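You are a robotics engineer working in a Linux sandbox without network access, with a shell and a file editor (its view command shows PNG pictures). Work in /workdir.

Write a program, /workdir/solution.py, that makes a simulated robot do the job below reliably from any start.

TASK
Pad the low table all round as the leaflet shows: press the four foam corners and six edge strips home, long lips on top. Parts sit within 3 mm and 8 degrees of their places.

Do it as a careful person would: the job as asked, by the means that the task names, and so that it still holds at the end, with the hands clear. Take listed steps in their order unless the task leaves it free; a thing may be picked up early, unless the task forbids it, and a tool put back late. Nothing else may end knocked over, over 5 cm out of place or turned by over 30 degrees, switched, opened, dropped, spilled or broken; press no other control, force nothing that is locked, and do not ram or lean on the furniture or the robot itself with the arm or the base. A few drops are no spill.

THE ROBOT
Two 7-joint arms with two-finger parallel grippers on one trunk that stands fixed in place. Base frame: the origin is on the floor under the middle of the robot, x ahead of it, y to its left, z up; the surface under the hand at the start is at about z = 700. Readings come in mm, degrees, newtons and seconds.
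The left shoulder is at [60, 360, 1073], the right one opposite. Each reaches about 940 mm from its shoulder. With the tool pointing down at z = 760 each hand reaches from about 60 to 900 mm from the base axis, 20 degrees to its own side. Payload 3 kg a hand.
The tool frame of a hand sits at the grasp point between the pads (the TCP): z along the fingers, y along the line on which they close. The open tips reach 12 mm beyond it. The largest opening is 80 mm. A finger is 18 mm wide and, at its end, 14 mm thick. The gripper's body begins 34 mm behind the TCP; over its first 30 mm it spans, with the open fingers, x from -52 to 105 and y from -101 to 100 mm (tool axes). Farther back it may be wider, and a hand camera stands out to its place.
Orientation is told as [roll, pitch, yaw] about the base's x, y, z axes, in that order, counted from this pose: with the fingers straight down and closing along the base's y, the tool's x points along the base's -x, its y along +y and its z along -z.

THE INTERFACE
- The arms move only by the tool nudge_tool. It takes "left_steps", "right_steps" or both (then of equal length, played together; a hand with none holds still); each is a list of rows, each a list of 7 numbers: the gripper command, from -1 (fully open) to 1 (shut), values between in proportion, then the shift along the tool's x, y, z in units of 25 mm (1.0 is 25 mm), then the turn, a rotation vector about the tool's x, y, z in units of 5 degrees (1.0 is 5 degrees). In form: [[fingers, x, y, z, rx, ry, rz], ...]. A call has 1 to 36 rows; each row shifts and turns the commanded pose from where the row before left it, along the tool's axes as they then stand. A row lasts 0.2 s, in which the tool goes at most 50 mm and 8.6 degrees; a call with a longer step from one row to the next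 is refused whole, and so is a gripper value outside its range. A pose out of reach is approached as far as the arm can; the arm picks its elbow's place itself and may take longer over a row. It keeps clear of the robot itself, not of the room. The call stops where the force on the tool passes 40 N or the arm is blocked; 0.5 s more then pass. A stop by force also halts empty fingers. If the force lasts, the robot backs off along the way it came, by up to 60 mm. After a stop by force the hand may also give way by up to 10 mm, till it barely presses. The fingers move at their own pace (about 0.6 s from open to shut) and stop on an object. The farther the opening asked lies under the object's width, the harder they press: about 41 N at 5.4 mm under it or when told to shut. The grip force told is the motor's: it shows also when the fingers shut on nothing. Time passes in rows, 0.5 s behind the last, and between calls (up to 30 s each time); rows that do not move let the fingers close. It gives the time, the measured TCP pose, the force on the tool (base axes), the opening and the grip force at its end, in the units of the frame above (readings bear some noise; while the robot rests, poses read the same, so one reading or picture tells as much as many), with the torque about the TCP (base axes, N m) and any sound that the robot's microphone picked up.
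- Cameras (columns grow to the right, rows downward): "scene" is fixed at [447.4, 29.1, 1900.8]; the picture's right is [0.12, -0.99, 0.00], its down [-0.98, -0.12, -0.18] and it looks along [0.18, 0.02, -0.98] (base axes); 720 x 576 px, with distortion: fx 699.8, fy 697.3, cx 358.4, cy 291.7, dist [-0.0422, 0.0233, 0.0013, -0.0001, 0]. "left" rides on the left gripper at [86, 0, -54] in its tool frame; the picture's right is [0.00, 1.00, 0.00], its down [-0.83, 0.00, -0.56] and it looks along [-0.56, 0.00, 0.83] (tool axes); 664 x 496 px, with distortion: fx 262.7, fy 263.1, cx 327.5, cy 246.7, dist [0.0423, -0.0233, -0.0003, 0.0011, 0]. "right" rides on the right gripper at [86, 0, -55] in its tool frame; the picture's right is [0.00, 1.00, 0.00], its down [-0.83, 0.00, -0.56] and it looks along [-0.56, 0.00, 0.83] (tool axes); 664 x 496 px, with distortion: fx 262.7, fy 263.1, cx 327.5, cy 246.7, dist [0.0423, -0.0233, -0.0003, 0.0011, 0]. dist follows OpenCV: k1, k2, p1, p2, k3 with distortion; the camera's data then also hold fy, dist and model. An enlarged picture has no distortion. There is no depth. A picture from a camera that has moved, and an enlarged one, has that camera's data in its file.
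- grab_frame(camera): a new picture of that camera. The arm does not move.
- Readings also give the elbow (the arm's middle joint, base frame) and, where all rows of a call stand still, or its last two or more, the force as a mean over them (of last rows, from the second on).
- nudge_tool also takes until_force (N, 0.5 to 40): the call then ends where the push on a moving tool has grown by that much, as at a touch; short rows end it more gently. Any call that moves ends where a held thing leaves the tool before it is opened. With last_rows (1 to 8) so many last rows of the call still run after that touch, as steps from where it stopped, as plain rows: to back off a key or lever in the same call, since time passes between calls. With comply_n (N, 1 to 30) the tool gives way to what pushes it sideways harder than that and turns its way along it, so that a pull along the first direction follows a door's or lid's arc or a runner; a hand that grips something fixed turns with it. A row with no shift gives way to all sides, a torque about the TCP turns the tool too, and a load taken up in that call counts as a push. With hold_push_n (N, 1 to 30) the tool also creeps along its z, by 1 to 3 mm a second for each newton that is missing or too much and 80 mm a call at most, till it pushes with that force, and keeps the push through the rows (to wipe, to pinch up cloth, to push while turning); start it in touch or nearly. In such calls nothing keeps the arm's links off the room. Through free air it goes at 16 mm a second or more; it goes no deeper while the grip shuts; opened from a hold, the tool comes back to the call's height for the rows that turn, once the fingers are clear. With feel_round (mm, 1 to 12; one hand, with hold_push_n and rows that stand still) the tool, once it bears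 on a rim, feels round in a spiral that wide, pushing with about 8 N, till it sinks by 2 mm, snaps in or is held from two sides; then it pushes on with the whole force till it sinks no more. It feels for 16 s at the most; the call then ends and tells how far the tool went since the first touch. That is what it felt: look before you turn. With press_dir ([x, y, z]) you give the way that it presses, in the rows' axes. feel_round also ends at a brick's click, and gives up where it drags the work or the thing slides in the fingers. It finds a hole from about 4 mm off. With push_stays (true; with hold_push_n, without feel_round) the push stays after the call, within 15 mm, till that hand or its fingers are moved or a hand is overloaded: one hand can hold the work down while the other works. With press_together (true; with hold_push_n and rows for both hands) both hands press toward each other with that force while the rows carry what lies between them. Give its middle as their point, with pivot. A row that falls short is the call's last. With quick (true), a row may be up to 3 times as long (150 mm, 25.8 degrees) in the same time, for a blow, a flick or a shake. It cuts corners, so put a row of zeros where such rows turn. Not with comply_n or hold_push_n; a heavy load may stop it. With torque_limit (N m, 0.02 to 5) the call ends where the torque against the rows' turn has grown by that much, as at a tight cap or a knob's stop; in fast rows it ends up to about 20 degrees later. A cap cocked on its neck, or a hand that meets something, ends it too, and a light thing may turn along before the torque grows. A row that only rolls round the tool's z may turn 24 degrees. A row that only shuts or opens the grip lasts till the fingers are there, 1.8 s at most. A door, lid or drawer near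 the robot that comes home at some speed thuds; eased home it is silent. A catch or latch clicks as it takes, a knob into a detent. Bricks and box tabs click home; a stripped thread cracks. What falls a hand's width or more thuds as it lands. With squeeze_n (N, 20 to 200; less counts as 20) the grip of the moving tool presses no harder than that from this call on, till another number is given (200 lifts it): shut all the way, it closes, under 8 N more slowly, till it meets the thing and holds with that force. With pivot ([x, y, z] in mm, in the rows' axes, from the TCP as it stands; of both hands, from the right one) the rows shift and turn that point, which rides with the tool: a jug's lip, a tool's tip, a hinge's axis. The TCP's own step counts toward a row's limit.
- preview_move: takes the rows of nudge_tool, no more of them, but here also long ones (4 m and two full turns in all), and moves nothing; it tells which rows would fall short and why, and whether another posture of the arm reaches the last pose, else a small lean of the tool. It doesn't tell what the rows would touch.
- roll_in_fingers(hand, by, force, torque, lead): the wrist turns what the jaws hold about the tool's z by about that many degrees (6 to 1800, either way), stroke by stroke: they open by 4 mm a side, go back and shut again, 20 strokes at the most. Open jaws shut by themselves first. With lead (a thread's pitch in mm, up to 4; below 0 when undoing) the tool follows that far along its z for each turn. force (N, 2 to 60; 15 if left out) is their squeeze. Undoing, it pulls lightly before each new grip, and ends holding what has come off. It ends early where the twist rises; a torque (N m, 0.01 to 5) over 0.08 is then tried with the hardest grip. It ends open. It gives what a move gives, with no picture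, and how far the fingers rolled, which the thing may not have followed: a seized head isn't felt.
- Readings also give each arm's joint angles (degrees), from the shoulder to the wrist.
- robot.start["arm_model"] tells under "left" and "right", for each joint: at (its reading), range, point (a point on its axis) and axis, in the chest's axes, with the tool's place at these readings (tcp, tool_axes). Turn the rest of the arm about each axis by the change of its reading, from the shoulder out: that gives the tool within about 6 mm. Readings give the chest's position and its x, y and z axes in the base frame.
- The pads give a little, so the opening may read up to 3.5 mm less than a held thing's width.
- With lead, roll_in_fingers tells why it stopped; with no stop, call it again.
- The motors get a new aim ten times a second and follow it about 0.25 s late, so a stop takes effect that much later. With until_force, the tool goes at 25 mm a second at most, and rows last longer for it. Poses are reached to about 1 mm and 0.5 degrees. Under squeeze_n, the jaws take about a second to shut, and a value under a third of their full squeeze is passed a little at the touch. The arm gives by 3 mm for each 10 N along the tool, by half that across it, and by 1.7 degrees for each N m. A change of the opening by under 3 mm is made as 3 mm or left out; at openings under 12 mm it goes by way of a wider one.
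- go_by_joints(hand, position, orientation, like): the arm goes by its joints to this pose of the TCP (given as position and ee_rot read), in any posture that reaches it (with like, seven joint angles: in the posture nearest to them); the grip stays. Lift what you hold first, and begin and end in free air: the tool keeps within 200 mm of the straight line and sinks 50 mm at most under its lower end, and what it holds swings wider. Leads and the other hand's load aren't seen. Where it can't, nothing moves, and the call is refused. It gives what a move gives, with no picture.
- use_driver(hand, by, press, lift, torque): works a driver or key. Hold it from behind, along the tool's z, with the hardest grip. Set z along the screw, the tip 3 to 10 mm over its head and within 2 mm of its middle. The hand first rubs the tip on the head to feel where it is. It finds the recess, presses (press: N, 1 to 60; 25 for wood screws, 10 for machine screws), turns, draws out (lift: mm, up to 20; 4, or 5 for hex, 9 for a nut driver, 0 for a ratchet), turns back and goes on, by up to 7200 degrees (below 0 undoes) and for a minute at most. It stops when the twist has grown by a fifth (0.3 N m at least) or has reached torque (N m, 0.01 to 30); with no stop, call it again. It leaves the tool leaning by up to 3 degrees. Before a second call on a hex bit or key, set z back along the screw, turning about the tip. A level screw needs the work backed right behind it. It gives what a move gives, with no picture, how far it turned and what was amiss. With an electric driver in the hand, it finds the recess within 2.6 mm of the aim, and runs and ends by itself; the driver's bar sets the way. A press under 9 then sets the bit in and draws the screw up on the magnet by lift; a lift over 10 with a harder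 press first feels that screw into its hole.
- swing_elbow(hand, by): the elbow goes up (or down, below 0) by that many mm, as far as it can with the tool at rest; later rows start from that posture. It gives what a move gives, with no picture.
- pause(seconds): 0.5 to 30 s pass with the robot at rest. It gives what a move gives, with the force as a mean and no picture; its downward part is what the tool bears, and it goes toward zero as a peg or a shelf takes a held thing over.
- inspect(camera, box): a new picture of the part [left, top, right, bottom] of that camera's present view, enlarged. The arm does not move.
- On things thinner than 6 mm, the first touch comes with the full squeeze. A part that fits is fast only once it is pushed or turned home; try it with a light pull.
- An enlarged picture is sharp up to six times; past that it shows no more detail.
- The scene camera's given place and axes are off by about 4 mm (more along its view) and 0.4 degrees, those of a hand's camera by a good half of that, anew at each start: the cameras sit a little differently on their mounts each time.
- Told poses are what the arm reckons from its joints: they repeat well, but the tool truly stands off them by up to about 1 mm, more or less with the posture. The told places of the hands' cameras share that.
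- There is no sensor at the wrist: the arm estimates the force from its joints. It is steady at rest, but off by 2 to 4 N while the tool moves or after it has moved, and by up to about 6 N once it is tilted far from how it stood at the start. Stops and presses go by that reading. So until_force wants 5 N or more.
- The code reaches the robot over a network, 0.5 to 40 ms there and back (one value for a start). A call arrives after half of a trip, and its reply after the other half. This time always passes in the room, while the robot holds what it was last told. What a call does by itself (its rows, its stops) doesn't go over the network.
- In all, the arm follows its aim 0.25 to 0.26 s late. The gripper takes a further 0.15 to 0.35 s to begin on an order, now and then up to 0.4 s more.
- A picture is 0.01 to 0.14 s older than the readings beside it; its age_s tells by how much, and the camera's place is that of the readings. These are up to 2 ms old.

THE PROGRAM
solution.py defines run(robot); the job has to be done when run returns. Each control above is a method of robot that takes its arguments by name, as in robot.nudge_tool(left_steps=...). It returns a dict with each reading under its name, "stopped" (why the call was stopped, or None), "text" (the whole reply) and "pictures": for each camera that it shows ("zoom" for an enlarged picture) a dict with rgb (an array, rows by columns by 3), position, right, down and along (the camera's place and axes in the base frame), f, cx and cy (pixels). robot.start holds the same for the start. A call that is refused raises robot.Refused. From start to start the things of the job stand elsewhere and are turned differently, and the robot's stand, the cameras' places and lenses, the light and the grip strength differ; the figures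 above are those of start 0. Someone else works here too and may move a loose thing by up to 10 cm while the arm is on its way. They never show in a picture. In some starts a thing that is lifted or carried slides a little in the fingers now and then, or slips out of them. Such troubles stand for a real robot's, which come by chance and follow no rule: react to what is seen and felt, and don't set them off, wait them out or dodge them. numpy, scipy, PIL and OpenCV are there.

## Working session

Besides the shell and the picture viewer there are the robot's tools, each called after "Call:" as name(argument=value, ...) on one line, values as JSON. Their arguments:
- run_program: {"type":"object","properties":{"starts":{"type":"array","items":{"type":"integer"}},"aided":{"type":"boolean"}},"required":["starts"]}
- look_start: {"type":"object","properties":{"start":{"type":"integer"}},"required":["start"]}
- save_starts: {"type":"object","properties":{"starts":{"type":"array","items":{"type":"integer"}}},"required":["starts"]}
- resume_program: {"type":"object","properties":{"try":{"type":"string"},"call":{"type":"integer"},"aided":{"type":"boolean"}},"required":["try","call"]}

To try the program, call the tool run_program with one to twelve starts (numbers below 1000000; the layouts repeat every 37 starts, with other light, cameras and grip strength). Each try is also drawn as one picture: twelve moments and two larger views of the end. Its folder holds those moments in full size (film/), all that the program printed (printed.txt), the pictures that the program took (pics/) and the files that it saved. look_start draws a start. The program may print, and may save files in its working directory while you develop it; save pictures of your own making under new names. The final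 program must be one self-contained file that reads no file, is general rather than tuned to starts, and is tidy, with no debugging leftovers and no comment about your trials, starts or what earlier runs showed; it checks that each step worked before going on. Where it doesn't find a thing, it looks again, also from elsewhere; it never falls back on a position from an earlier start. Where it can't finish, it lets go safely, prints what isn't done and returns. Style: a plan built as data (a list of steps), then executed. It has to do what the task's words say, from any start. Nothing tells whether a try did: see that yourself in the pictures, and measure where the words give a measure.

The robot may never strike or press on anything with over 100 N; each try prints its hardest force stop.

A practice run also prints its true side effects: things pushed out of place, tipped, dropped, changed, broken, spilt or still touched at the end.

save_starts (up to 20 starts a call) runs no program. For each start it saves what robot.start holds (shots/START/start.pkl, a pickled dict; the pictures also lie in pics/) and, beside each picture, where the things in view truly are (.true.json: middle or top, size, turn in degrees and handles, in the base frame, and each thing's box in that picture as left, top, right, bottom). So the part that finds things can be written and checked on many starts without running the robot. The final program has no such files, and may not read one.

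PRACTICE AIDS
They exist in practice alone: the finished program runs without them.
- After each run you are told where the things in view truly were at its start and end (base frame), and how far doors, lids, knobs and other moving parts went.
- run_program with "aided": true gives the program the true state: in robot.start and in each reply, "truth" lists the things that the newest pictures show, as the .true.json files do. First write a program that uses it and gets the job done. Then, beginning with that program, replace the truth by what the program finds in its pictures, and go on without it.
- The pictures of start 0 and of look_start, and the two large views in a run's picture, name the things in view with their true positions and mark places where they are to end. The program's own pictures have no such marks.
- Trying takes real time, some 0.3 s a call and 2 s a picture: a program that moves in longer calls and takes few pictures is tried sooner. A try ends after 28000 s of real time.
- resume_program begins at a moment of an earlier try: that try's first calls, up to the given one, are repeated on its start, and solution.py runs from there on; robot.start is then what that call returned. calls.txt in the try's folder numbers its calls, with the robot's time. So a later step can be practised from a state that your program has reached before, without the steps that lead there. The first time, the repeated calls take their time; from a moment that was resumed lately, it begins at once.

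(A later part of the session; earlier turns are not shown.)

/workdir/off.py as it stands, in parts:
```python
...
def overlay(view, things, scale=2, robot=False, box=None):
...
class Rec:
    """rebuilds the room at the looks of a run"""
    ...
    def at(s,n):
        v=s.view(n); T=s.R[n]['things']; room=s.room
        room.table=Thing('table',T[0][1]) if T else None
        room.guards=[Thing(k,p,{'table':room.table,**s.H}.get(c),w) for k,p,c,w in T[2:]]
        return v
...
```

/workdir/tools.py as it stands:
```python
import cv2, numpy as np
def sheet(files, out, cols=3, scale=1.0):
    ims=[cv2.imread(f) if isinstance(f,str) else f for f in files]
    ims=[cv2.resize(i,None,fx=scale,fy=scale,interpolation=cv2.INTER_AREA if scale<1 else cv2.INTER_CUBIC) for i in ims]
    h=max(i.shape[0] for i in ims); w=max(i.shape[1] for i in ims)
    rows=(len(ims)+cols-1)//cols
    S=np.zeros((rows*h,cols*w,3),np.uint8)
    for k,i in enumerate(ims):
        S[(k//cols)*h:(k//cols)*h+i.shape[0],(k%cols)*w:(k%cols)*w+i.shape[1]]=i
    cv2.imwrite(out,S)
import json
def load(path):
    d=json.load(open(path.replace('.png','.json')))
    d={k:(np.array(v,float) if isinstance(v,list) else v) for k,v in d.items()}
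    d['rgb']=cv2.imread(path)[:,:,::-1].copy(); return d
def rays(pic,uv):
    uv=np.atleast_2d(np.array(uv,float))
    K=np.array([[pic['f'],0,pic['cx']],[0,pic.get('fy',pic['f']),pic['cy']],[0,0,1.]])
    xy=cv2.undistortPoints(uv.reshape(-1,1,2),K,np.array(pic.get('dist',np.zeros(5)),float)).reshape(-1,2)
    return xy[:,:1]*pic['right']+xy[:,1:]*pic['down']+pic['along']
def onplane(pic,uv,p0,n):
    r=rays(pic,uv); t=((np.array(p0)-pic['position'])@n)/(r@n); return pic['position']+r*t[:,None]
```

Call:
run_program(starts=[1,3,4,5,6,7,8,9,10,11,13,14], aided=true)

```text
start 1: the program ran to its end; ended at 402 s after 297 calls; force stops 2, the hardest at 40 N; side effects: low table is still touched; low strip5 is still touched; picture: runs/025_start1/film.png
truly, at the start (base frame, mm): low table middle [583.0, 67.0, 782.0], turned 8.0 degrees; foam corner piece middle [568.0, 305.0, 732.0], turned 41.0 degrees; foam corner piece middle [567.0, -256.0, 732.0], turned 44.0 degrees; foam corner piece middle [567.0, -354.0, 732.0], turned 47.0 degrees; foam corner piece middle [566.0, 399.0, 732.0], turned 50.0 degrees; foam edge strip middle [661.0, 365.0, 732.0], turned -88.0 degrees; foam edge strip middle [661.0, -305.0, 732.0], turned -93.0 degrees; foam edge strip middle [733.0, 365.0, 732.0], turned -91.0 degrees; foam edge strip middle [733.0, -305.0, 732.0], turned -88.0 degrees; foam edge strip middle [805.0, 365.0, 732.0], turned -93.0 degrees; foam edge strip middle [805.0, -305.0, 732.0], turned -91.0 degrees
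truly, at the end (base frame, mm): low table middle [546.0, 70.0, 780.0], turned 21.0 degrees; foam corner piece middle [568.0, 305.0, 732.0], turned 41.0 degrees; foam corner piece middle [414.0, -98.0, 837.0], turned -24.0 degrees; foam corner piece middle [567.0, -354.0, 732.0], turned 47.0 degrees; foam corner piece middle [750.0, 31.0, 857.0], turned 66.0 degrees; foam edge strip middle [661.0, 365.0, 732.0], turned -88.0 degrees; foam edge strip middle [661.0, -305.0, 732.0], turned -93.0 degrees; foam edge strip middle [733.0, 365.0, 732.0], turned -91.0 degrees; foam edge strip middle [733.0, -305.0, 732.0], turned -88.0 degrees; foam edge strip middle [805.0, 365.0, 732.0], turned -93.0 degrees; foam edge strip middle [661.0, -40.0, 849.0], turned 21.0 degrees; dark work board middle [785.0, 30.0, 707.0], turned -90.0 degrees; guard leaflet middle [979.0, 30.0, 848.0], turned -90.0 degrees
press on one corner of the first long side: the corner has not snapped on
press on one strip of the first long side: the strip is not where it was
press on one strip of the first long side: stopped in row 3 (left hand): the force on the tool passed its limit at 40 N (the readings are from after the stop); the commanded pose is now the measured one
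press on one strip of the first long side: stopped in row 2 (right hand): the force on the tool changed by as much as was asked; the commanded pose now lies on the row's line, as far along as the tool got
press on one strip of the first long side: stopped in row 3 (right hand): the force on the tool changed by as much as was asked; the commanded pose now lies on the row's line, as far along as the tool got
Not done: press on one strip of the first long side; press on the other strip of the first long side; press on one corner of the second long side; press on the other corner of the second long side; press on the strip of one short side; press on the strip of the other short side; press on one strip of the second long side; press on the other strip of the second long side; put the table back; take the hands away

start 3: the program ran to its end; ended at 889 s after 628 calls; force stops 3, the hardest at 58 N; side effects: low table is still touched; low strip4 is still touched; picture: runs/025_start3/film.png
truly, at the start (base frame, mm): low table middle [652.0, 85.0, 780.0], turned -175.0 degrees; foam corner piece middle [668.0, 305.0, 732.0], turned 41.0 degrees; foam corner piece middle [667.0, -256.0, 732.0], turned 44.0 degrees; foam corner piece middle [667.0, -354.0, 732.0], turned 47.0 degrees; foam corner piece middle [666.0, 399.0, 732.0], turned 50.0 degrees; foam edge strip middle [761.0, 365.0, 732.0], turned -88.0 degrees; foam edge strip middle [761.0, -305.0, 732.0], turned -93.0 degrees; foam edge strip middle [833.0, 365.0, 732.0], turned -91.0 degrees; foam edge strip middle [833.0, -305.0, 732.0], turned -88.0 degrees; foam edge strip middle [905.0, 364.0, 732.0], turned -93.0 degrees; foam edge strip middle [905.0, -305.0, 732.0],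 turned -91.0 degrees
truly, at the end (base frame, mm): low table middle [488.0, 80.0, 780.0], turned -179.0 degrees; foam corner piece middle [661.0, 193.0, 857.0], turned 136.0 degrees; foam corner piece middle [667.0, -26.0, 857.0], turned 46.0 degrees; foam corner piece middle [302.0, 185.0, 837.0], turned -134.0 degrees; foam corner piece middle [307.0, -35.0, 837.0], turned -44.0 degrees; foam edge strip middle [761.0, 365.0, 732.0], turned -88.0 degrees; foam edge strip middle [557.0, -38.0, 851.0], turned 1.0 degrees; foam edge strip middle [674.0, 84.0, 858.0], turned 91.0 degrees; foam edge strip middle [417.0, -42.0, 843.0], turned 1.0 degrees; foam edge strip middle [555.0, 221.0, 849.0], turned -175.0 degrees; foam edge strip middle [295.0, 75.0, 837.0], turned -89.0 degrees; dark work board middle [886.0, 30.0, 707.0], turned -90.0 degrees
press on one corner of the first long side: stopped in row 1 (right hand): the held thing left the tool; the commanded pose is now the measured one
press on the other corner of the first long side: stopped in row 4 (left hand): the held thing left the tool; the commanded pose is now the measured one
press on one strip of the first long side: the strip is not where it was
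press on one strip of the second long side: stopped in row 3 (left hand): the force on the tool changed by as much as was asked; the commanded pose now lies on the row's line, as far along as the tool got
press on one strip of the second long side: stopped in row 3 (left hand): the force on the tool changed by as much as was asked; the commanded pose now lies on the row's line, as far along as the tool got
press on one strip of the second long side: stopped in row 5 (left hand): the held thing left the tool; the commanded pose is now the measured one
press on one strip of the second long side: stopped in row 3 (left hand): the force on the tool changed by as much as was asked; the commanded pose now lies on the row's line, as far along as the tool got
Not done: press on one strip of the second long side; press on the other strip of the second long side; put the table back; take the hands away

start 4: the program ran to its end; ended at 382 s after 293 calls; force stops 1, the hardest at 40 N; side effects: low table is still touched; low strip1 is still touched; picture: runs/025_start4/film.png
truly, at the start (base frame, mm): low table middle [546.0, 28.0, 780.0], turned 170.0 degrees; foam corner piece middle [568.0, 305.0, 732.0], turned 41.0 degrees; foam corner piece middle [567.0, -256.0, 732.0], turned 44.0 degrees; foam corner piece middle [567.0, -354.0, 732.0], turned 47.0 degrees; foam corner piece middle [566.0, 399.0, 732.0], turned 50.0 degrees; foam edge strip middle [661.0, 365.0, 732.0], turned -88.0 degrees; foam edge strip middle [661.0, -305.0, 732.0], turned -93.0 degrees; foam edge strip middle [733.0, 365.0, 732.0], turned -91.0 degrees; foam edge strip middle [733.0, -305.0, 732.0], turned -88.0 degrees; foam edge strip middle [805.0, 365.0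, 732.0], turned -93.0 degrees; foam edge strip middle [805.0, -305.0, 732.0], turned -91.0 degrees; sponge middle [522.0, -485.0, 716.0]
truly, at the end (base frame, mm): low table middle [553.0, 31.0, 780.0], turned -166.0 degrees; foam corner piece middle [568.0, 305.0, 732.0], turned 41.0 degrees; foam corner piece middle [751.0, -32.0, 857.0], turned 59.0 degrees; foam corner piece middle [402.0, -120.0, 837.0], turned -31.0 degrees; foam corner piece middle [566.0, 399.0, 732.0], turned 50.0 degrees; foam edge strip middle [661.0, 365.0, 732.0], turned -88.0 degrees; foam edge strip middle [653.0, -87.0, 849.0], turned 11.0 degrees; foam edge strip middle [733.0, 365.0, 732.0], turned -91.0 degrees; foam edge strip middle [733.0, -305.0, 732.0], turned -88.0 degrees; foam edge strip middle [805.0, 365.0, 732.0], turned -93.0 degrees; foam edge strip middle [805.0, -305.0, 732.0], turned -91.0 degrees; dark work board middle [785.0, 30.0, 707.0], turned -90.0 degrees; guard leaflet middle [979.0, 30.0, 848.0], turned -90.0 degrees; sponge middle [522.0, -485.0, 716.0]
press on one strip of the first long side: the strip has not snapped on
press on one strip of the first long side: the strip has not snapped on
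press on one strip of the first long side: the strip has not snapped on
press on one strip of the first long side: stopped in row 3 (right hand): the force on the tool changed by as much as was asked; the commanded pose now lies on the row's line, as far along as the tool got
Not done: press on one strip of the first long side; press on the other strip of the first long side; press on one corner of the second long side; press on the other corner of the second long side; press on the strip of one short side; press on the strip of the other short side; press on one strip of the second long side; press on the other strip of the second long side; put the table back; take the hands away

start 5: the program ran to its end; ended at 450 s after 295 calls; force stops 1, the hardest at 54 N; side effects: none; picture: runs/025_start5/film.png
truly, at the start (base frame, mm): low table middle [660.0, 80.0, 788.0], turned -90.0 degrees; foam corner piece middle [568.0, 355.0, 732.0], turned 41.0 degrees; foam corner piece middle [567.0, -206.0, 732.0], turned 44.0 degrees; foam corner piece middle [567.0, -304.0, 732.0], turned 47.0 degrees; foam corner piece middle [566.0, 449.0, 732.0], turned 50.0 degrees; foam edge strip middle [661.0, 415.0, 732.0], turned -88.0 degrees; foam edge strip middle [661.0, -255.0, 732.0], turned -93.0 degrees; foam edge strip middle [733.0, 415.0, 732.0], turned -91.0 degrees; foam edge strip middle [733.0, -255.0, 732.0], turned -88.0 degrees; foam edge strip middle [805.0, 415.0, 732.0], turned -93.0 degrees; foam edge strip middle [805.0, -255.0, 732.0], turned -91.0 degrees; sponge middle [522.0, -435.0, 716.0]
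truly, at the end (base frame, mm): low table middle [537.0, 61.0, 781.0], turned -90.0 degrees; foam corner piece middle [640.0, 240.0, 861.0], turned 134.0 degrees; foam corner piece middle [581.0, -138.0, 732.0], turned 41.0 degrees; foam corner piece middle [638.0, -120.0, 858.0], turned 45.0 degrees; foam corner piece middle [566.0, 449.0, 732.0], turned 50.0 degrees; foam edge strip middle [642.0, 415.0, 732.0], turned -87.0 degrees; foam edge strip middle [661.0, -255.0, 732.0], turned -93.0 degrees; foam edge strip middle [733.0, 415.0, 732.0], turned -91.0 degrees; foam edge strip middle [648.0, -11.0, 860.0], turned 90.0 degrees; foam edge strip middle [649.0, 130.0, 861.0], turned 90.0 degrees; foam edge strip middle [805.0, -255.0, 732.0], turned -91.0 degrees; dark work board middle [785.0, 80.0, 707.0], turned -90.0 degrees; guard leaflet middle [979.0, 80.0, 848.0], turned -90.0 degrees
truly, parts that move: spray bottle trigger turns from 0 (shut) to 20 (open) degrees: -0 at the start, -0 to -0 on the way, -0 at the end
press on one corner of the first long side: stopped in row 3 (left hand): the held thing left the tool; the commanded pose is now the measured one
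press on the other corner of the first long side: the corner is not where it was
press on one strip of the first long side: the strip is not in the fingers
press on one corner of the second long side: no corner can be brought there
press on one corner of the second long side: no corner can be brought there
press on one corner of the second long side: no corner can be brought there
press on one corner of the second long side: no corner can be brought there
Not done: press on one corner of the second long side; press on the other corner of the second long side; press on the strip of one short side; press on the strip of the other short side; press on one strip of the second long side; press on the other strip of the second long side; put the table back; take the hands away

start 6: the program ran to its end; ended at 453 s after 364 calls; force stops 2, the hardest at 77 N; side effects: low table is still touched; low strip1 is still touched; picture: runs/025_start6/film.png
truly, at the start (base frame, mm): low table middle [560.0, -14.0, 780.0], turned 4.0 degrees; foam corner piece middle [568.0, 255.0, 732.0], turned 41.0 degrees; foam corner piece middle [567.0, -306.0, 732.0], turned 44.0 degrees; foam corner piece middle [567.0, -404.0, 732.0], turned 47.0 degrees; foam corner piece middle [566.0, 349.0, 732.0], turned 50.0 degrees; foam edge strip middle [661.0, 315.0, 732.0], turned -88.0 degrees; foam edge strip middle [661.0, -355.0, 732.0], turned -93.0 degrees; foam edge strip middle [733.0, 315.0, 732.0], turned -91.0 degrees; foam edge strip middle [733.0, -355.0, 732.0], turned -88.0 degrees; foam edge strip middle [805.0, 315.0, 732.0], turned -93.0 degrees; foam edge strip middle [805.0, -355.0, 732.0], turned -91.0 degrees
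truly, at the end (base frame, mm): low table middle [543.0, -6.0, 780.0], turned 16.0 degrees; foam corner piece middle [568.0, 255.0, 732.0], turned 41.0 degrees; foam corner piece middle [397.0, -162.0, 837.0], turned -29.0 degrees; foam corner piece middle [743.0, -63.0, 857.0], turned 61.0 degrees; foam corner piece middle [566.0, 349.0, 732.0], turned 50.0 degrees; foam edge strip middle [661.0, 315.0, 732.0], turned -88.0 degrees; foam edge strip middle [644.0, -119.0, 851.0], turned 16.0 degrees; foam edge strip middle [733.0, 315.0, 732.0], turned -91.0 degrees; foam edge strip middle [733.0, -355.0, 732.0], turned -88.0 degrees; foam edge strip middle [805.0, 315.0, 732.0], turned -93.0 degrees; foam edge strip middle [805.0, -355.0, 732.0], turned -91.0 degrees; dark work board middle [785.0, -20.0, 707.0], turned -90.0 degrees; guard leaflet middle [979.0, -20.0, 848.0], turned -90.0 degrees
press on the other corner of the first long side: stopped in row 1 (right hand): the held thing left the tool; the commanded pose is now the measured one
press on one strip of the first long side: the strip has not snapped on
press on one strip of the first long side: the strip has not snapped on
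press on one strip of the first long side: the strip has not snapped on
press on one strip of the first long side: the strip has not snapped on
Not done: press on one strip of the first long side; press on the other strip of the first long side; press on one corner of the second long side; press on the other corner of the second long side; press on the strip of one short side; press on the strip of the other short side; press on one strip of the second long side; press on the other strip of the second long side; put the table back; take the hands away

start 7: the program ran to its end; ended at 322 s after 221 calls; force stops 1, the hardest at 40 N; side effects: none; picture: runs/025_start7/film.png
truly, at the start (base frame, mm): low table middle [609.0, -53.0, 780.0], turned -18.0 degrees; foam corner piece middle [618.0, 255.0, 732.0], turned 41.0 degrees; foam corner piece middle [617.0, -306.0, 732.0], turned 44.0 degrees; foam corner piece middle [617.0, -404.0, 732.0], turned 47.0 degrees; foam corner piece middle [616.0, 349.0, 732.0], turned 50.0 degrees; foam edge strip middle [711.0, 315.0, 732.0], turned -88.0 degrees; foam edge strip middle [711.0, -355.0, 732.0], turned -93.0 degrees; foam edge strip middle [783.0, 315.0, 732.0], turned -91.0 degrees; foam edge strip middle [783.0, -355.0, 732.0], turned -88.0 degrees; foam edge strip middle [855.0, 315.0, 732.0], turned -93.0 degrees; foam edge strip middle [855.0, -355.0, 732.0], turned -91.0 degrees
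truly, at the end (base frame, mm): low table middle [568.0, -52.0, 780.0], turned -18.0 degrees; foam corner piece middle [618.0, 255.0, 732.0], turned 41.0 degrees; foam corner piece middle [701.0, -211.0, 857.0], turned 27.0 degrees; foam corner piece middle [359.0, -99.0, 837.0], turned -63.0 degrees; foam corner piece middle [616.0, 349.0, 732.0], turned 50.0 degrees; foam edge strip middle [711.0, 315.0, 732.0], turned -88.0 degrees; foam edge strip middle [594.0, -186.0, 851.0], turned -18.0 degrees; foam edge strip middle [783.0, 315.0, 732.0], turned -91.0 degrees; foam edge strip middle [783.0, -355.0, 732.0], turned -88.0 degrees; foam edge strip middle [855.0, 315.0, 732.0], turned -93.0 degrees; foam edge strip middle [855.0, -355.0, 732.0], turned -91.0 degrees; dark work board middle [835.0, -20.0, 707.0], turned -90.0 degrees; sponge middle [572.0, -535.0, 716.0]; spare corner guard middle [609.0, -639.0, 719.0], turned -134.0 degrees; guard leaflet middle [1029.0, -20.0, 848.0], turned -90.0 degrees
press on the other strip of the first long side: the left hand has no free way
press on the other strip of the first long side: the left hand has no free way
press on the other strip of the first long side: the left hand has no free way
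press on the other strip of the first long side: the left hand has no free way
Not done: press on the other strip of the first long side; press on one corner of the second long side; press on the other corner of the second long side; press on the strip of one short side; press on the strip of the other short side; press on one strip of the second long side; press on the other strip of the second long side; put the table back; take the hands away

start 8: the program ran to its end; ended at 404 s after 268 calls; force stops 1, the hardest at 53 N; side effects: none; picture: runs/025_start8/film.png
truly, at the start (base frame, mm): low table middle [607.0, -32.0, 787.0], turned 94.0 degrees; foam corner piece middle [618.0, 255.0, 732.0], turned 41.0 degrees; foam corner piece middle [617.0, -306.0, 732.0], turned 44.0 degrees; foam corner piece middle [617.0, -404.0, 732.0], turned 47.0 degrees; foam corner piece middle [616.0, 349.0, 732.0], turned 50.0 degrees; foam edge strip middle [711.0, 315.0, 732.0], turned -88.0 degrees; foam edge strip middle [711.0, -355.0, 732.0], turned -93.0 degrees; foam edge strip middle [783.0, 315.0, 732.0], turned -91.0 degrees; foam edge strip middle [783.0, -355.0, 732.0], turned -88.0 degrees; foam edge strip middle [855.0, 315.0, 732.0], turned -93.0 degrees; foam edge strip middle [855.0, -355.0, 732.0], turned -91.0 degrees; sponge middle [572.0, -535.0, 716.0]
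truly, at the end (base frame, mm): low table middle [532.0, -20.0, 781.0], turned 95.0 degrees; foam corner piece middle [619.0, 254.0, 732.0], turned 41.0 degrees; foam corner piece middle [618.0, -306.0, 732.0], turned 44.0 degrees; foam corner piece middle [431.0, -208.0, 837.0], turned -41.0 degrees; foam corner piece middle [402.0, 151.0, 835.0], turned -130.0 degrees; foam edge strip middle [711.0, 315.0, 732.0], turned -88.0 degrees; foam edge strip middle [711.0, -355.0, 732.0], turned -93.0 degrees; foam edge strip middle [412.0, -100.0, 835.0], turned -85.0 degrees; foam edge strip middle [783.0, -355.0, 732.0], turned -88.0 degrees; foam edge strip middle [855.0, 315.0, 732.0], turned -93.0 degrees; foam edge strip middle [855.0, -355.0, 732.0], turned -91.0 degrees; sponge middle [572.0, -535.0, 716.0]; spare corner guard middle [609.0, -639.0, 719.0], turned -134.0 degrees; guard tray middle [655.0, -695.0, 717.0], turned -90.0 degrees
press on the other corner of the first long side: the table is not where it was
press on the other corner of the first long side: stopped in row 5 (left hand): the held thing left the tool; the commanded pose is now the measured one
press on the other strip of the first long side: the left hand has no free way
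press on the other strip of the first long side: the left hand has no free way
press on the other strip of the first long side: the left hand has no free way
press on the other strip of the first long side: the left hand has no free way
Not done: press on the other strip of the first long side; press on one corner of the second long side; press on the other corner of the second long side; press on the strip of one short side; press on the strip of the other short side; press on one strip of the second long side; press on the other strip of the second long side; put the table back; take the hands away

start 9: the program ran to its end; ended at 432 s after 333 calls; force stops 1, the hardest at 40 N; side effects: none; picture: runs/025_start9/film.png
truly, at the start (base frame, mm): low table middle [617.0, 47.0, 788.0], turned -173.0 degrees; foam corner piece middle [568.0, 305.0, 732.0], turned 41.0 degrees; foam corner piece middle [567.0, -256.0, 732.0], turned 44.0 degrees; foam corner piece middle [567.0, -354.0, 732.0], turned 47.0 degrees; foam corner piece middle [566.0, 399.0, 732.0], turned 50.0 degrees; foam edge strip middle [661.0, 365.0, 732.0], turned -88.0 degrees; foam edge strip middle [661.0, -305.0, 732.0], turned -93.0 degrees; foam edge strip middle [733.0, 365.0, 732.0], turned -91.0 degrees; foam edge strip middle [733.0, -305.0, 732.0], turned -88.0 degrees; foam edge strip middle [805.0, 365.0, 732.0], turned -93.0 degrees; foam edge strip middle [805.0, -305.0, 732.0], turned -91.0 degrees; sponge middle [522.0, -485.0, 716.0]
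truly, at the end (base frame, mm): low table middle [565.0, 63.0, 780.0], turned -162.0 degrees; foam corner piece middle [569.0, 305.0, 732.0], turned 41.0 degrees; foam corner piece middle [423.0, -97.0, 837.0], turned -27.0 degrees; foam corner piece middle [766.0, 11.0, 857.0], turned 63.0 degrees; foam corner piece middle [566.0, 399.0, 732.0], turned 50.0 degrees; foam edge strip middle [661.0, 365.0, 732.0], turned -88.0 degrees; foam edge strip middle [666.0, -36.0, 851.0], turned 17.0 degrees; foam edge strip middle [733.0, 365.0, 732.0], turned -91.0 degrees; foam edge strip middle [733.0, -305.0, 732.0], turned -88.0 degrees; foam edge strip middle [805.0, 365.0, 732.0], turned -93.0 degrees; foam edge strip middle [805.0, -305.0, 732.0], turned -91.0 degrees; sponge middle [522.0, -485.0, 716.0]; spray bottle trigger middle [783.0, -731.0, 925.0], turned to -0.0 degrees (shut 0.0, open 20.0); dark work board middle [785.0, 30.0, 707.0], turned -90.0 degrees; guard leaflet middle [979.0, 30.0, 848.0], turned -90.0 degrees
truly, parts that move: spray bottle trigger turns from 0 (shut) to 20 (open) degrees: -0 at the start, -0 to -0 on the way, -0 at the end
press on the other corner of the first long side: the corner has not snapped on
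press on the other corner of the first long side: the corner has not snapped on
press on one strip of the first long side: the strip has not snapped on
press on one strip of the first long side: stopped in row 2 (right hand): the held thing left the tool; the commanded pose is now the measured one
press on one strip of the first long side: the strip is not where it was
press on one strip of the first long side: the strip is not where it was
Not done: press on one strip of the first long side; press on the other strip of the first long side; press on one corner of the second long side; press on the other corner of the second long side; press on the strip of one short side; press on the strip of the other short side; press on one strip of the second long side; press on the other strip of the second long side; put the table back; take the hands away

start 10: the program ran to its end; ended at 476 s after 359 calls; force stops 3, the hardest at 61 N; side effects: low guard2 is still touched; picture: runs/025_start10/film.png
truly, at the start (base frame, mm): low table middle [650.0, 153.0, 780.0], turned -8.0 degrees; foam corner piece middle [668.0, 455.0, 732.0], turned 41.0 degrees; foam corner piece middle [667.0, -106.0, 732.0], turned 44.0 degrees; foam corner piece middle [667.0, -204.0, 732.0], turned 47.0 degrees; foam corner piece middle [666.0, 549.0, 732.0], turned 50.0 degrees; foam edge strip middle [761.0, 515.0, 732.0], turned -88.0 degrees; foam edge strip middle [761.0, -155.0, 732.0], turned -93.0 degrees; foam edge strip middle [833.0, 515.0, 732.0], turned -91.0 degrees; foam edge strip middle [833.0, -155.0, 732.0], turned -88.0 degrees; foam edge strip middle [905.0, 514.0, 732.0], turned -93.0 degrees; foam edge strip middle [905.0, -155.0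, 732.0], turned -91.0 degrees
truly, at the end (base frame, mm): low table middle [566.0, 179.0, 780.0], turned 10.0 degrees; foam corner piece middle [758.0, 100.0, 857.0], turned 55.0 degrees; foam corner piece middle [668.0, -106.0, 732.0], turned 44.0 degrees; foam corner piece middle [398.0, 36.0, 837.0], turned -34.0 degrees; foam corner piece middle [660.0, 550.0, 732.0], turned 52.0 degrees; foam edge strip middle [761.0, 515.0, 732.0], turned -88.0 degrees; foam edge strip middle [761.0, -155.0, 732.0], turned -93.0 degrees; foam edge strip middle [833.0, 515.0, 732.0], turned -91.0 degrees; foam edge strip middle [833.0, -155.0, 732.0], turned -88.0 degrees; foam edge strip middle [905.0, 514.0, 732.0], turned -93.0 degrees; foam edge strip middle [905.0, -155.0, 732.0], turned -91.0 degrees; dark work board middle [886.0, 180.0, 707.0], turned -90.0 degrees
truly, parts that move: spray bottle trigger turns from 0 (shut) to 20 (open) degrees: -0 at the start, -0 to -0 on the way, -0 at the end
press on one corner of the first long side: stopped in row 3 (left hand): the held thing left the tool; the commanded pose is now the measured one
press on one corner of the first long side: stopped in row 3 (left hand): the held thing left the tool; the commanded pose is now the measured one
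press on the other corner of the first long side: the corner has not snapped on
press on the other corner of the first long side: the corner has not snapped on
press on the other corner of the first long side: the corner has not snapped on
press on the other corner of the first long side: the corner has not snapped on
Not done: press on the other corner of the first long side; press on one strip of the first long side; press on the other strip of the first long side; press on one corner of the second long side; press on the other corner of the second long side; press on the strip of one short side; press on the strip of the other short side; press on one strip of the second long side; press on the other strip of the second long side; put the table back; take the hands away

start 11: the program ran to its end; ended at 573 s after 435 calls; force stops 1, the hardest at 40 N; side effects: none; picture: runs/025_start11/film.png
truly, at the start (base frame, mm): low table middle [557.0, 68.0, 780.0], turned -173.0 degrees; foam corner piece middle [568.0, 305.0, 732.0], turned 41.0 degrees; foam corner piece middle [567.0, -256.0, 732.0], turned 44.0 degrees; foam corner piece middle [567.0, -354.0, 732.0], turned 47.0 degrees; foam corner piece middle [566.0, 399.0, 732.0], turned 50.0 degrees; foam edge strip middle [661.0, 365.0, 732.0], turned -88.0 degrees; foam edge strip middle [661.0, -305.0, 732.0], turned -93.0 degrees; foam edge strip middle [733.0, 365.0, 732.0], turned -91.0 degrees; foam edge strip middle [733.0, -305.0, 732.0], turned -88.0 degrees; foam edge strip middle [805.0, 365.0, 732.0], turned -93.0 degrees; foam edge strip middle [805.0, -305.0, 732.0], turned -91.0 degrees
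truly, at the end (base frame, mm): low table middle [531.0, 88.0, 780.0], turned -157.0 degrees; foam corner piece middle [568.0, 305.0, 732.0], turned 41.0 degrees; foam corner piece middle [405.0, -85.0, 837.0], turned -22.0 degrees; foam corner piece middle [736.0, 57.0, 857.0], turned 68.0 degrees; foam corner piece middle [650.0, 258.0, 857.0], turned 158.0 degrees; foam edge strip middle [661.0, 365.0, 732.0], turned -88.0 degrees; foam edge strip middle [677.0, -21.0, 732.0], turned 18.0 degrees; foam edge strip middle [733.0, 365.0, 732.0], turned -91.0 degrees; foam edge strip middle [639.0, 5.0, 851.0], turned 23.0 degrees; foam edge strip middle [805.0, 365.0, 732.0], turned -93.0 degrees; foam edge strip middle [509.0, -51.0, 843.0], turned 23.0 degrees; dark work board middle [785.0, 30.0, 707.0], turned -90.0 degrees; guard leaflet middle [979.0, 30.0, 848.0], turned -90.0 degrees
truly, parts that move: spray bottle trigger turns from 0 (shut) to 20 (open) degrees: -0 at the start, -0 to -0 on the way, -0 at the end
press on the other corner of the first long side: stopped in row 6 (right hand): the held thing left the tool; the commanded pose is now the measured one
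press on one strip of the first long side: the strip has not snapped on
press on one strip of the first long side: the strip has not snapped on
press on the other corner of the second long side: no corner can be brought there
press on the other corner of the second long side: no corner can be brought there
press on the other corner of the second long side: no corner can be brought there
press on the other corner of the second long side: no corner can be brought there
Not done: press on the other corner of the second long side; press on the strip of one short side; press on the strip of the other short side; press on one strip of the second long side; press on the other strip of the second long side; put the table back; take the hands away

start 13: the program ran to its end; ended at 555 s after 413 calls; force stops 1, the hardest at 41 N; side effects: none; picture: runs/025_start13/film.png
truly, at the start (base frame, mm): low table middle [577.0, 43.0, 780.0], turned 171.0 degrees; foam corner piece middle [568.0, 305.0, 732.0], turned 41.0 degrees; foam corner piece middle [567.0, -256.0, 732.0], turned 44.0 degrees; foam corner piece middle [567.0, -354.0, 732.0], turned 47.0 degrees; foam corner piece middle [566.0, 399.0, 732.0], turned 50.0 degrees; foam edge strip middle [661.0, 365.0, 732.0], turned -88.0 degrees; foam edge strip middle [661.0, -305.0, 732.0], turned -93.0 degrees; foam edge strip middle [733.0, 365.0, 732.0], turned -91.0 degrees; foam edge strip middle [733.0, -305.0, 732.0], turned -88.0 degrees; foam edge strip middle [805.0, 365.0, 732.0], turned -93.0 degrees; foam edge strip middle [805.0, -305.0, 732.0], turned -91.0 degrees; sponge middle [522.0, -485.0, 716.0]
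truly, at the end (base frame, mm): low table middle [561.0, 48.0, 780.0], turned -168.0 degrees; foam corner piece middle [359.0, 115.0, 837.0], turned -123.0 degrees; foam corner piece middle [406.0, -99.0, 837.0], turned -33.0 degrees; foam corner piece middle [757.0, -22.0, 857.0], turned 57.0 degrees; foam corner piece middle [710.0, 193.0, 857.0], turned 147.0 degrees; foam edge strip middle [630.0, 364.0, 732.0], turned -88.0 degrees; foam edge strip middle [652.0, -55.0, 851.0], turned 12.0 degrees; foam edge strip middle [733.0, 365.0, 732.0], turned -91.0 degrees; foam edge strip middle [515.0, -85.0, 843.0], turned 12.0 degrees; foam edge strip middle [805.0, 365.0, 732.0], turned -93.0 degrees; foam edge strip middle [805.0, -305.0, 732.0], turned -91.0 degrees
truly, parts that move: spray bottle trigger turns from 0 (shut) to 20 (open) degrees: -0 at the start, -0 to -0 on the way, -0 at the end
press on one corner of the second long side: the corner is not where it was
press on the strip of one short side: the strip is not in the fingers
press on the strip of one short side: no strip can be brought there
press on the strip of one short side: no strip can be brought there
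press on the strip of one short side: no strip can be brought there
Not done: press on the strip of one short side; press on the strip of the other short side; press on one strip of the second long side; press on the other strip of the second long side; put the table back; take the hands away

start 14: the program ran to its end; ended at 420 s after 360 calls; force stops 6, the hardest at 42 N; side effects: low guard1 is still touched; picture: runs/025_start14/film.png
truly, at the start (base frame, mm): low table middle [710.0, -20.0, 788.0], turned -90.0 degrees; foam corner piece middle [618.0, 255.0, 732.0], turned 41.0 degrees; foam corner piece middle [617.0, -306.0, 732.0], turned 44.0 degrees; foam corner piece middle [617.0, -404.0, 732.0], turned 47.0 degrees; foam corner piece middle [616.0, 349.0, 732.0], turned 50.0 degrees; foam edge strip middle [711.0, 315.0, 732.0], turned -88.0 degrees; foam edge strip middle [711.0, -355.0, 732.0], turned -93.0 degrees; foam edge strip middle [783.0, 315.0, 732.0], turned -91.0 degrees; foam edge strip middle [783.0, -355.0, 732.0], turned -88.0 degrees; foam edge strip middle [855.0, 315.0, 732.0], turned -93.0 degrees; foam edge strip middle [855.0, -355.0, 732.0], turned -91.0 degrees
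truly, at the end (base frame, mm): low table middle [535.0, -73.0, 814.0], turned -90.0 degrees; foam corner piece middle [638.0, 121.0, 839.0], turned 137.0 degrees; foam corner piece middle [639.0, -230.0, 939.0], turned 46.0 degrees; foam corner piece middle [617.0, -404.0, 732.0], turned 47.0 degrees; foam corner piece middle [616.0, 349.0, 732.0], turned 50.0 degrees; foam edge strip middle [711.0, 315.0, 732.0], turned -88.0 degrees; foam edge strip middle [711.0, -355.0, 732.0], turned -93.0 degrees; foam edge strip middle [783.0, 315.0, 732.0], turned -91.0 degrees; foam edge strip middle [783.0, -355.0, 732.0], turned -88.0 degrees; foam edge strip middle [855.0, 315.0, 732.0], turned -93.0 degrees; foam edge strip middle [855.0, -355.0, 732.0], turned -91.0 degrees; dark work board middle [835.0, -20.0, 707.0], turned -90.0 degrees; sponge middle [572.0, -535.0, 716.0]
press on one corner of the first long side: the corner has not snapped on
press on one corner of the first long side: the corner has not snapped on
press on the other corner of the first long side: the corner has not snapped on
press on the other corner of the first long side: the corner has not snapped on
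press on the other corner of the first long side: the corner has not snapped on
press on the other corner of the first long side: stopped in row 4 (left hand): the force on the tool passed its limit at 42 N (the readings are from after the stop); the commanded pose is now the measured one
Not done: press on the other corner of the first long side; press on one strip of the first long side; press on the other strip of the first long side; press on one corner of the second long side; press on the other corner of the second long side; press on the strip of one short side; press on the strip of the other short side; press on one strip of the second long side; press on the other strip of the second long side; put the table back; take the hands away
```

```bash
cd /workdir; for s in 1 4; do echo "== $s"; grep -v ' fit .* ok' runs/025_start$s/log.txt | grep -v 'changed by as much.*(left hand)\|hold_table' | cut -c1-270; done
```

```text
== 1
#0 t=0 survey
  #10 survey [-0.7 -1.2  1.9 -0.2 -0.  -0.1] [ 2.6  3.3 -0.1 -0.1 -0.  -0. ] 10 [578.5  67.2 849.3] err [-0.7 -0.8  0.3] dyaw 0.4 tilt 3.4/3
#10 t=20 bring_within_reach
  #17 both [-1.9  9.4 -0.4] [ 0.5 -8.4  1.8] err [ 0.4 -1.5  0.9] dyaw 0.4 tilt 3.5/3
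  #18 both [-0.7  9.6 -7.7] [ 0.8 -9.6 -4.1] err [ -1.2  -0.7 -27.1] dyaw 0.4 tilt 3.5/3
  #19 both [-2.4  9.  -6.5] [ 2.8 -9.6 -5.3] err [ 39.3  -6.7 -29.4] dyaw -12.6 tilt 3.5/3
  #20 both [-0.6 -0.9 -0.1] [1.1 2.  1.3] err [ 0.5 -3.5  2.1] dyaw 0.4 tilt 3.4/3
  #21 both [ 0.3 -2.5 -0.4] [-0.5  0.9  1.3] err [ 0.5 -3.5  2.1] dyaw 0.4 tilt 3.4/3
  #22 both [-0.1 -0.8 -0.9] [0.3 0.6 1.3] err [ 0.5 -3.5  2.1] dyaw 0.4 tilt 3.4/3
#24 t=77 pad one corner of the first long side
  #24 choose left [566.6 399.2 731.5] grip 0
    #30 stopped in row 17 (right hand): the force on the tool changed by as much as was asked; the commanded pose now  [] [2.0, -2.6, -0.3] [0.2, -0.3, 1.8]
  #67 rest_on_top dz -0.74 [ 1.3 -0.2  2.1]
    #68 stopped in row 10 (left hand): the force on the tool changed by as much as was asked; the commanded pose now l [] [3.8, -2.7, 0.9] [-5.1, -5.5, 26.4]
  #85 push_home False past 6.02 F -21.47 [19.3 -9.3  1.8] hold [-12.6   2.   26.3] curve -12:4 -13:6 -12:10/0.3 -12:14/0.3 -10:15/0.3 -9:15/0.3 -8:18/0.3 -7:19/0.1 -6:21/0.1 -5:22/0.1 -3:19/0.5 -2:23/0.2 -0:21/0.2 0:23/0.0 2:21/-0.1 3:24/0.0 4:21/-0.0 6:21/-0.1
  TROUBLE in pad the corner has not snapped on
#86 t=153 recover
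#88 t=155 pad one corner of the first long side
    #93 stopped in row 15 (right hand): the force on the tool changed by as much as was asked; the commanded pose now  [] [0.2, -1.5, -0.2] [1.0, 1.8, 3.1]
  #118 rest_on_top dz -0.67 [-0.7 -1.3  4.7]
    #129  ['heard: snap'] [15.4, -8.5, 1.2] [-7.4, -0.5, 27.1]
  #129 push_home True past 1.74 F -17.58 [15.4 -8.5  1.2] hold [-7.4 -0.5 27.1] curve -11:8 -10:12/0.5 -9:12/0.4 -8:14/0.4 -7:13/0.3 -5:13/0.2 -4:14/0.4 -3:14/0.5 -1:15/0.6 0:16/0.4 2:16/-0.2
#132 t=199 pad the other corner of the first long side
  #132 choose right [ 567.7 -257.2  735.3] grip 10
    #140 stopped in row 13 (left hand): the force on the tool changed by as much as was asked; the commanded pose now l [] [0.6, -1.6, 0.5] [2.1, 0.2, 1.5]
  #172 rest_on_top dz 0.18 [ 0.4 -1.3  2.8]
    #173 stopped in row 6 (right hand): the force on the tool changed by as much as was asked; the commanded pose now l [] [-1.8, 4.6, 26.9] [-1.5, 1.2, 5.9]
    #190  ['heard: snap'] [-0.6, 5.6, 28.1] [-6.7, -10.6, 14.6]
  #190 push_home True past 1.55 F -11.76 [ -6.7 -10.6  14.6] hold [-0.6  5.6 28.1] curve -19:1 -19:4 -18:5 -17:5 -16:6 -14:5 -13:9 -11:9 -10:7 -9:10/-0.1 -8:13/-0.0 -7:13/-0.3 -7:14/-0.3 -7:17/-0.5 -4:17/-0.2 -1:13/-0.1 1:11/-0.1 2:13/-0.2
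#193 t=271 pad one strip of the first long side
  #193 choose right [ 750.7 -298.1  859. ] grip 3
  #195 fit strip None FAIL 0.29 32 moved [0. 0. 0. 0. 0. 0.] err [ -7.2  -8.  128. ] dyaw -3.1 tilt 4.7/90 
  TROUBLE in pad the strip is not where it was
#195 t=277 recover
    #196 stopped in row 2 (left hand): the force on the tool passed its limit at 40 N (the readings are from after the  [] [0.2, -2.0, 0.3] [-0.1, 0.9, 2.4]
#203 t=285 search
#207 t=294 pad one strip of the first long side
  #207 choose right [ 804.9 -304.8  733.1] grip 3
    #213 stopped in row 12 (left hand): the force on the tool changed by as much as was asked; the commanded pose now l [] [-0.4, -1.0, 0.4] [0.7, 0.5, 2.1]
    #241 stopped in row 3 (left hand): the force on the tool passed its limit at 40 N (the readings are from after the  [] [-0.2, -0.9, -0.1] [0.3, -0.7, 1.8]
  TROUBLE in pad stopped in row 3 (left hand): the force on the tool passed its limit at 40 N (the readings are from after the stop); the commanded pose is now the mea
#241 t=343 recover
#246 t=348 pad one strip of the first long side
    #251 stopped in row 15 (left hand): the force on the tool changed by as much as was asked; the commanded pose now l [] [-0.3, -1.2, 1.0] [-0.1, 0.4, 1.2]
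    #269 stopped in row 2 (right hand): the force on the tool changed by as much as was asked; the commanded pose now l [] [-8.5, 1.6, 27.7] [0.6, 0.3, 3.0]
  TROUBLE in pad stopped in row 2 (right hand): the force on the tool changed by as much as was asked; the commanded pose now lies on the row's line, as far along as t
#269 t=372 recover
#274 t=377 pad one strip of the first long side
    #279 stopped in row 13 (left hand): the force on the tool changed by as much as was asked; the commanded pose now l [] [0.8, -1.3, 0.3] [1.5, 1.7, 1.2]
    #297 stopped in row 3 (right hand): the force on the tool changed by as much as was asked; the commanded pose now l [] [-6.8, 1.2, 25.6] [-0.3, 2.3, 4.4]
  TROUBLE in pad stopped in row 3 (right hand): the force on the tool changed by as much as was asked; the commanded pose now lies on the row's line, as far along as t
== 4
#0 t=0 survey
  #10 survey [ 0.1 -2.4 -1.4 -0.1 -0.1 -0.1] [1.6 0.4 0.7 0.  0.2 0. ] 10 [541.5  28.5 847.9] err [-0.7 -0.2  0.9] dyaw -0.4 tilt 3.2/3
#10 t=21 bring_within_reach
  #17 both [ 3.7  7.6 -0.3] [-3.1 -8.6  0. ] err [ 0.2  0.7 -0.4] dyaw -0.3 tilt 3.1/3
  #18 both [ 2.6  9.  -6.2] [-2.6 -8.9 -7.3] err [ -1.3   0.7 -28.3] dyaw -0.3 tilt 3.1/3
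  #19 both [ 1.9  8.9 -5.7] [ 2.6 -7.6 -5. ] err [ -0.3   0.9 -28.4] dyaw -23.3 tilt 3.1/3
  #20 both [ 0.9 -1.1  1.3] [0.4 0.7 1.4] err [-0.4  1.5  0.9] dyaw -0.4 tilt 3.2/3
  #21 both [ 0.7 -1.6  0. ] [0.5 1.4 1.2] err [-0.4  1.5  0.9] dyaw -0.4 tilt 3.2/3
  #22 both [ 0.4 -2.3  0.3] [0.3 1.2 0.5] err [-0.4  1.5  0.9] dyaw -0.4 tilt 3.2/3
#24 t=67 pad one corner of the first long side
  #24 choose right [ 567.9 -257.4  732.1] grip 7
    #30 stopped in row 13 (left hand): the force on the tool changed by as much as was asked; the commanded pose now l [] [0.8, -0.5, 2.2] [-0.1, 1.3, 0.1]
  #68 rest_on_top dz 0.76 [-2.4 -0.9  1.8]
    #76  ['heard: snap'] [-5.3, 2.6, 23.7] [2.0, -1.1, 5.0]
  #76 push_home True past -1.02 F -2.46 [ 2.  -1.1  5. ] hold [-5.3  2.6 23.7] curve -11:1 -9:1 -7:2 -5:0 -4:0 -2:0 -2:2 -1:2
#79 t=134 pad the other corner of the first long side
  #79 choose right [ 566.7 -354.5  734.2] grip 10
    #87 stopped in row 14 (left hand): the force on the tool changed by as much as was asked; the commanded pose now l [] [-0.5, -0.3, 2.7] [0.5, 2.2, 0.2]
  #114 rest_on_top dz -0.38 [-0.2 -0.4  2.8]
    #123  ['heard: snap'] [-5.6, 5.3, 26.9] [-0.4, -6.5, 7.7]
  #123 push_home True past 0.76 F -5.37 [-0.4 -6.5  7.7] hold [-5.6  5.3 26.9] curve -10:6 -9:10/-0.2 -9:10/-0.2 -8:12/-0.3 -7:12/-0.3 -5:11/-0.3 -3:11/-0.2 -1:9 1:6
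#126 t=197 pad one strip of the first long side
  #126 choose right [ 659.9 -305.5  734.1] grip 13
    #134 stopped in row 15 (left hand): the force on the tool changed by as much as was asked; the commanded pose now l [] [1.2, 0.0, 2.0] [0.4, 1.1, -0.4]
    #144 stopped in row 1 (right hand): the held thing left the tool; the commanded pose is now the measured one [] [-6.9, 3.2, 27.2] [0.8, 0.4, -1.0]
  #164 rest_on_top dz 1.68 [-6.1  1.2  4.3]
    #165 stopped in row 6 (right hand): the force on the tool changed by as much as was asked; the commanded pose now l [] [-4.4, 0.7, 26.7] [0.3, -0.6, 1.1]
  #185 push_home False past -0.8 F -24.68 [  2.3 -24.8  12.8] hold [-6.2  6.4 28.7] curve -17:-0 -17:2 -16:5 -16:7 -15:8 -15:10/0.0 -14:11/-0.1 -13:11/-0.1 -11:10/-0.1 -10:12/-0.1 -8:11/-0.1 -6:12/-0.1 -6:13/-0.1 -5:14/-0.1 -4:15/0.2 -4:18/0.2 -3:18/0.2 -2:19/0.0 -2:21/
  TROUBLE in pad the strip has not snapped on
#186 t=271 recover
#188 t=274 pad one strip of the first long side
    #193 stopped in row 14 (left hand): the force on the tool changed by as much as was asked; the commanded pose now l [] [1.1, -0.1, 3.0] [1.0, 0.6, 2.2]
  #212 rest_on_top dz 0.72 [-3.5 -1.5  3.6]
  #228 push_home False past -3.42 F -25.95 [  7.1 -25.    9.4] hold [-6.7  6.3 26.6] curve -15:11/0.0 -15:13/-0.0 -10:8 -9:10/0.0 -9:13/0.0 -8:13/-0.0 -8:15/0.0 -7:16/0.1 -7:19/0.2 -7:21/0.3 -6:21/0.3 -6:23/0.3 -5:24/0.3 -5:26/0.3 -4:26/0.3 -3:28/0.3
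  TROUBLE in pad the strip has not snapped on
#229 t=315 recover
    #230 stopped in row 2 (left hand): the force on the tool passed its limit at 40 N (the readings are from after the  [] [1.8, -0.5, 1.4] [1.0, 3.1, 3.2]
#234 t=320 pad one strip of the first long side
    #239 stopped in row 13 (left hand): the force on the tool changed by as much as was asked; the commanded pose now l [] [1.7, 0.5, 1.6] [-0.1, 1.9, -0.1]
  #253 rest_on_top dz 0.63 [-2.3 -1.2  2.3]
  #267 push_home False past -4.22 F -28.07 [  4.5 -27.8   9.2] hold [-5.8  7.4 28.2] curve -16:10/0.0 -14:12/-0.1 -12:9/-0.0 -11:9/-0.0 -10:11/-0.1 -9:12/-0.1 -8:14/-0.0 -7:15/0.1 -7:18/0.2 -6:19/0.2 -6:21/0.2 -5:23/0.3 -5:25/0.3 -4:28/0.2
  TROUBLE in pad the strip has not snapped on
#268 t=356 recover
#273 t=361 pad one strip of the first long side
    #278 stopped in row 13 (left hand): the force on the tool changed by as much as was asked; the commanded pose now l [] [0.6, 0.2, 1.6] [1.0, 1.6, 0.7]
    #293 stopped in row 3 (right hand): the force on the tool changed by as much as was asked; the commanded pose now l [] [-6.0, 3.3, 27.9] [1.3, -1.5, -0.9]
  TROUBLE in pad stopped in row 3 (right hand): the force on the tool changed by as much as was asked; the commanded pose now lies on the row's line, as far along as t
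```

```bash
cd /workdir; sed -n '/^#126 /,/^#229 /p' runs/025_start4/log.txt | cut -c1-190 | grep -v 'stopped\|hold_table'; cat > t20.py <<'EOF'
from off import *
import sys
run=sys.argv[1]; N=[int(a) for a in sys.argv[2:]]
r=Rec('runs/'+run); ims=[]
for n in N:
    v=r.at(n); ims+=[overlay(v,r.room.things,2,False,(120,0,540,400))]
sheet(ims,'pics/a.png',min(3,len(ims)),0.62 if len(ims)>2 else .9)
EOF
python3 -c "
from off import *
r=Rec('runs/025_start4'); print([n for n in r.R if 126<n<270])"
```

```text
#126 t=197 pad one strip of the first long side
  #126 choose right [ 659.9 -305.5  734.1] grip 13
  #128 fit strip None ok 1.00 77 moved [ 2.4  0.1 -1.6  0.5  0.1  0.3] err [ 1.5 -0.5  0.5] dyaw -0.0 tilt 1.7/90 
  #132 fit table None ok 0.84 272 moved [-0.   0.7 -0.1  0.1  0.1  0. ] err [0.5 1.9 0.5] dyaw 0.5 tilt 3.2/3 
  #138 fit strip None ok 0.98 231 moved [-1.  -0.3  0.5  0.6  1.4  0.1] err [ 0.5 -0.8  1. ] dyaw 0.1 tilt 0.2/90 
  #150 fit strip right ok 0.95 125 moved [ 0.3  0.4 -0.6 -0.3 -0.5  0.3] err [ 0.5 -0.8  1.5] dyaw -0.4 tilt 3.6/93 open 29.2 3.0N
  #150 fit table None ok 0.78 246 moved [ 0.6 -0.3 -0.2 -0.   0.1 -0. ] err [0.9 1.6 0.3] dyaw 0.4 tilt 3.1/3 
  #152 fit strip right ok 0.96 110 moved [ 0.5  0.1 -0.2 -0.  -0.4  0.1] err [ 1.1 -0.9  1.3] dyaw -0.4 tilt 3.3/93 open 29.2 3.8N
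  #152 fit table None ok 0.77 293 moved [ 0.1  0.   0.   0.1 -0.1  0.1] err [1.  1.7 0.3] dyaw 0.5 tilt 3.1/3 
  #157 fit strip right ok 0.97 113 moved [-0.3 -0.1  0.4 -0.   0.5 -0.1] err [ 1.3 -1.4  1.8] dyaw -0.4 tilt 3.2/93 open 29.2 3.7N
  #157 fit table None ok 0.70 334 moved [ 0.6  0.1  0.1  0.1 -0.1  0.1] err [1.6 1.8 0.4] dyaw 0.5 tilt 3.1/3 
  #160 fit strip right ok 0.98 126 moved [-1.3 -0.   1.8  0.1  2.   0.4] err [-1.1 -0.9  4.5] dyaw -0.0 tilt 3.6/96 open 33.9 28.7N
  #160 fit table None ok 0.72 403 moved [ 1.2 -0.   0.1  0.1 -0.1  0.2] err [2.2 1.6 0.4] dyaw 0.6 tilt 3.1/3 
  #163 fit strip right ok 1.00 132 moved [ 0.4  0.4 -0.4 -0.1  0.3  0. ] err [-0.5 -1.   3.5] dyaw -0.3 tilt 3.3/99 open 33.9 29.0N
  #163 fit table None ok 0.74 468 moved [ 1.5 -0.2  0.1  0.1 -0.   0.3] err [2.5 1.5 0.5] dyaw 0.7 tilt 3.1/3 
  #164 rest_on_top dz 1.68 [-6.1  1.2  4.3]
  #185 push_home False past -0.8 F -24.68 [  2.3 -24.8  12.8] hold [-6.2  6.4 28.7] curve -17:-0 -17:2 -16:5 -16:7 -15:8 -15:10/0.0 -14:11/-0.1 -13:11/-0.1 -11:10/-0.1 -10:12/-0.1 -8:11/-0.1
  TROUBLE in pad the strip has not snapped on
#186 t=271 recover
#188 t=274 pad one strip of the first long side
  #191 fit table None ok 0.85 285 moved [ 1.1  0.3 -0.2  0.1 -0.   0.5] err [0.5 1.5 0.4] dyaw 0.2 tilt 3.1/3 
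  #196 fit strip right ok 0.96 129 moved [ 0.1 -0.   0.2  1.4 -0.5  0.8] err [-0.8 -0.1  4.3] dyaw 0.5 tilt 1.2/104 open 33.5 25.8N
  #196 fit table None ok 0.83 272 moved [ 0.  -0.3 -0.1 -0.1 -0.   0. ] err [0.5 1.1 0.3] dyaw 0.3 tilt 3.1/3 
  #198 fit strip right ok 0.98 119 moved [-0.   0.2  0.3 -0.   0.   0.1] err [-1.   0.   3.8] dyaw 0.1 tilt 3.2/104 open 33.5 25.5N
  #198 fit table None ok 0.83 337 moved [ 0.7 -0.1 -0.   0.   0.   0. ] err [1.2 1.  0.3] dyaw 0.3 tilt 3.1/3 
  #202 fit strip right ok 0.96 115 moved [-0.1 -0.1 -0.3  0.1  0.1  0. ] err [-0.8 -0.2  4.5] dyaw 0.5 tilt 2.8/103 open 33.5 25.4N
  #202 fit table None ok 0.78 387 moved [ 1.  -0.1 -0.   0.  -0.   0.1] err [1.5 1.  0.3] dyaw 0.3 tilt 3.1/3 
  #208 fit strip right ok 1.00 131 moved [ 0.2 -0.1  0.  -0.   0.3  0. ] err [-0.4 -0.8  4.1] dyaw 0.4 tilt 2.8/104 open 33.5 25.6N
  #208 fit table None ok 0.75 427 moved [ 1.3 -0.1 -0.   0.  -0.   0.1] err [1.8 1.  0.3] dyaw 0.4 tilt 3.1/3 
  #211 fit strip right ok 1.00 130 moved [-0.3 -0.  -0.3 -0.1  0.1 -0.1] err [-1.2 -0.5  3.5] dyaw 0.4 tilt 3.4/104 open 33.5 25.5N
  #211 fit table None ok 0.72 462 moved [ 1.7 -0.2 -0.   0.  -0.   0.2] err [2.2 0.9 0.3] dyaw 0.5 tilt 3.1/3 
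  #212 rest_on_top dz 0.72 [-3.5 -1.5  3.6]
  #228 push_home False past -3.42 F -25.95 [  7.1 -25.    9.4] hold [-6.7  6.3 26.6] curve -15:11/0.0 -15:13/-0.0 -10:8 -9:10/0.0 -9:13/0.0 -8:13/-0.0 -8:15/0.0 -7:16/0.1 -7:19/0.2 -7:21/0.3
  TROUBLE in pad the strip has not snapped on
#229 t=315 recover
[128, 132, 138, 149, 150, 152, 157, 160, 163, 191, 195, 196, 198, 202, 208, 211, 237, 241, 242, 244, 246, 250, 252]
```

```bash
cd /workdir; python3 t20.py 025_start4 157 163 211
```

```text
(no output)
```

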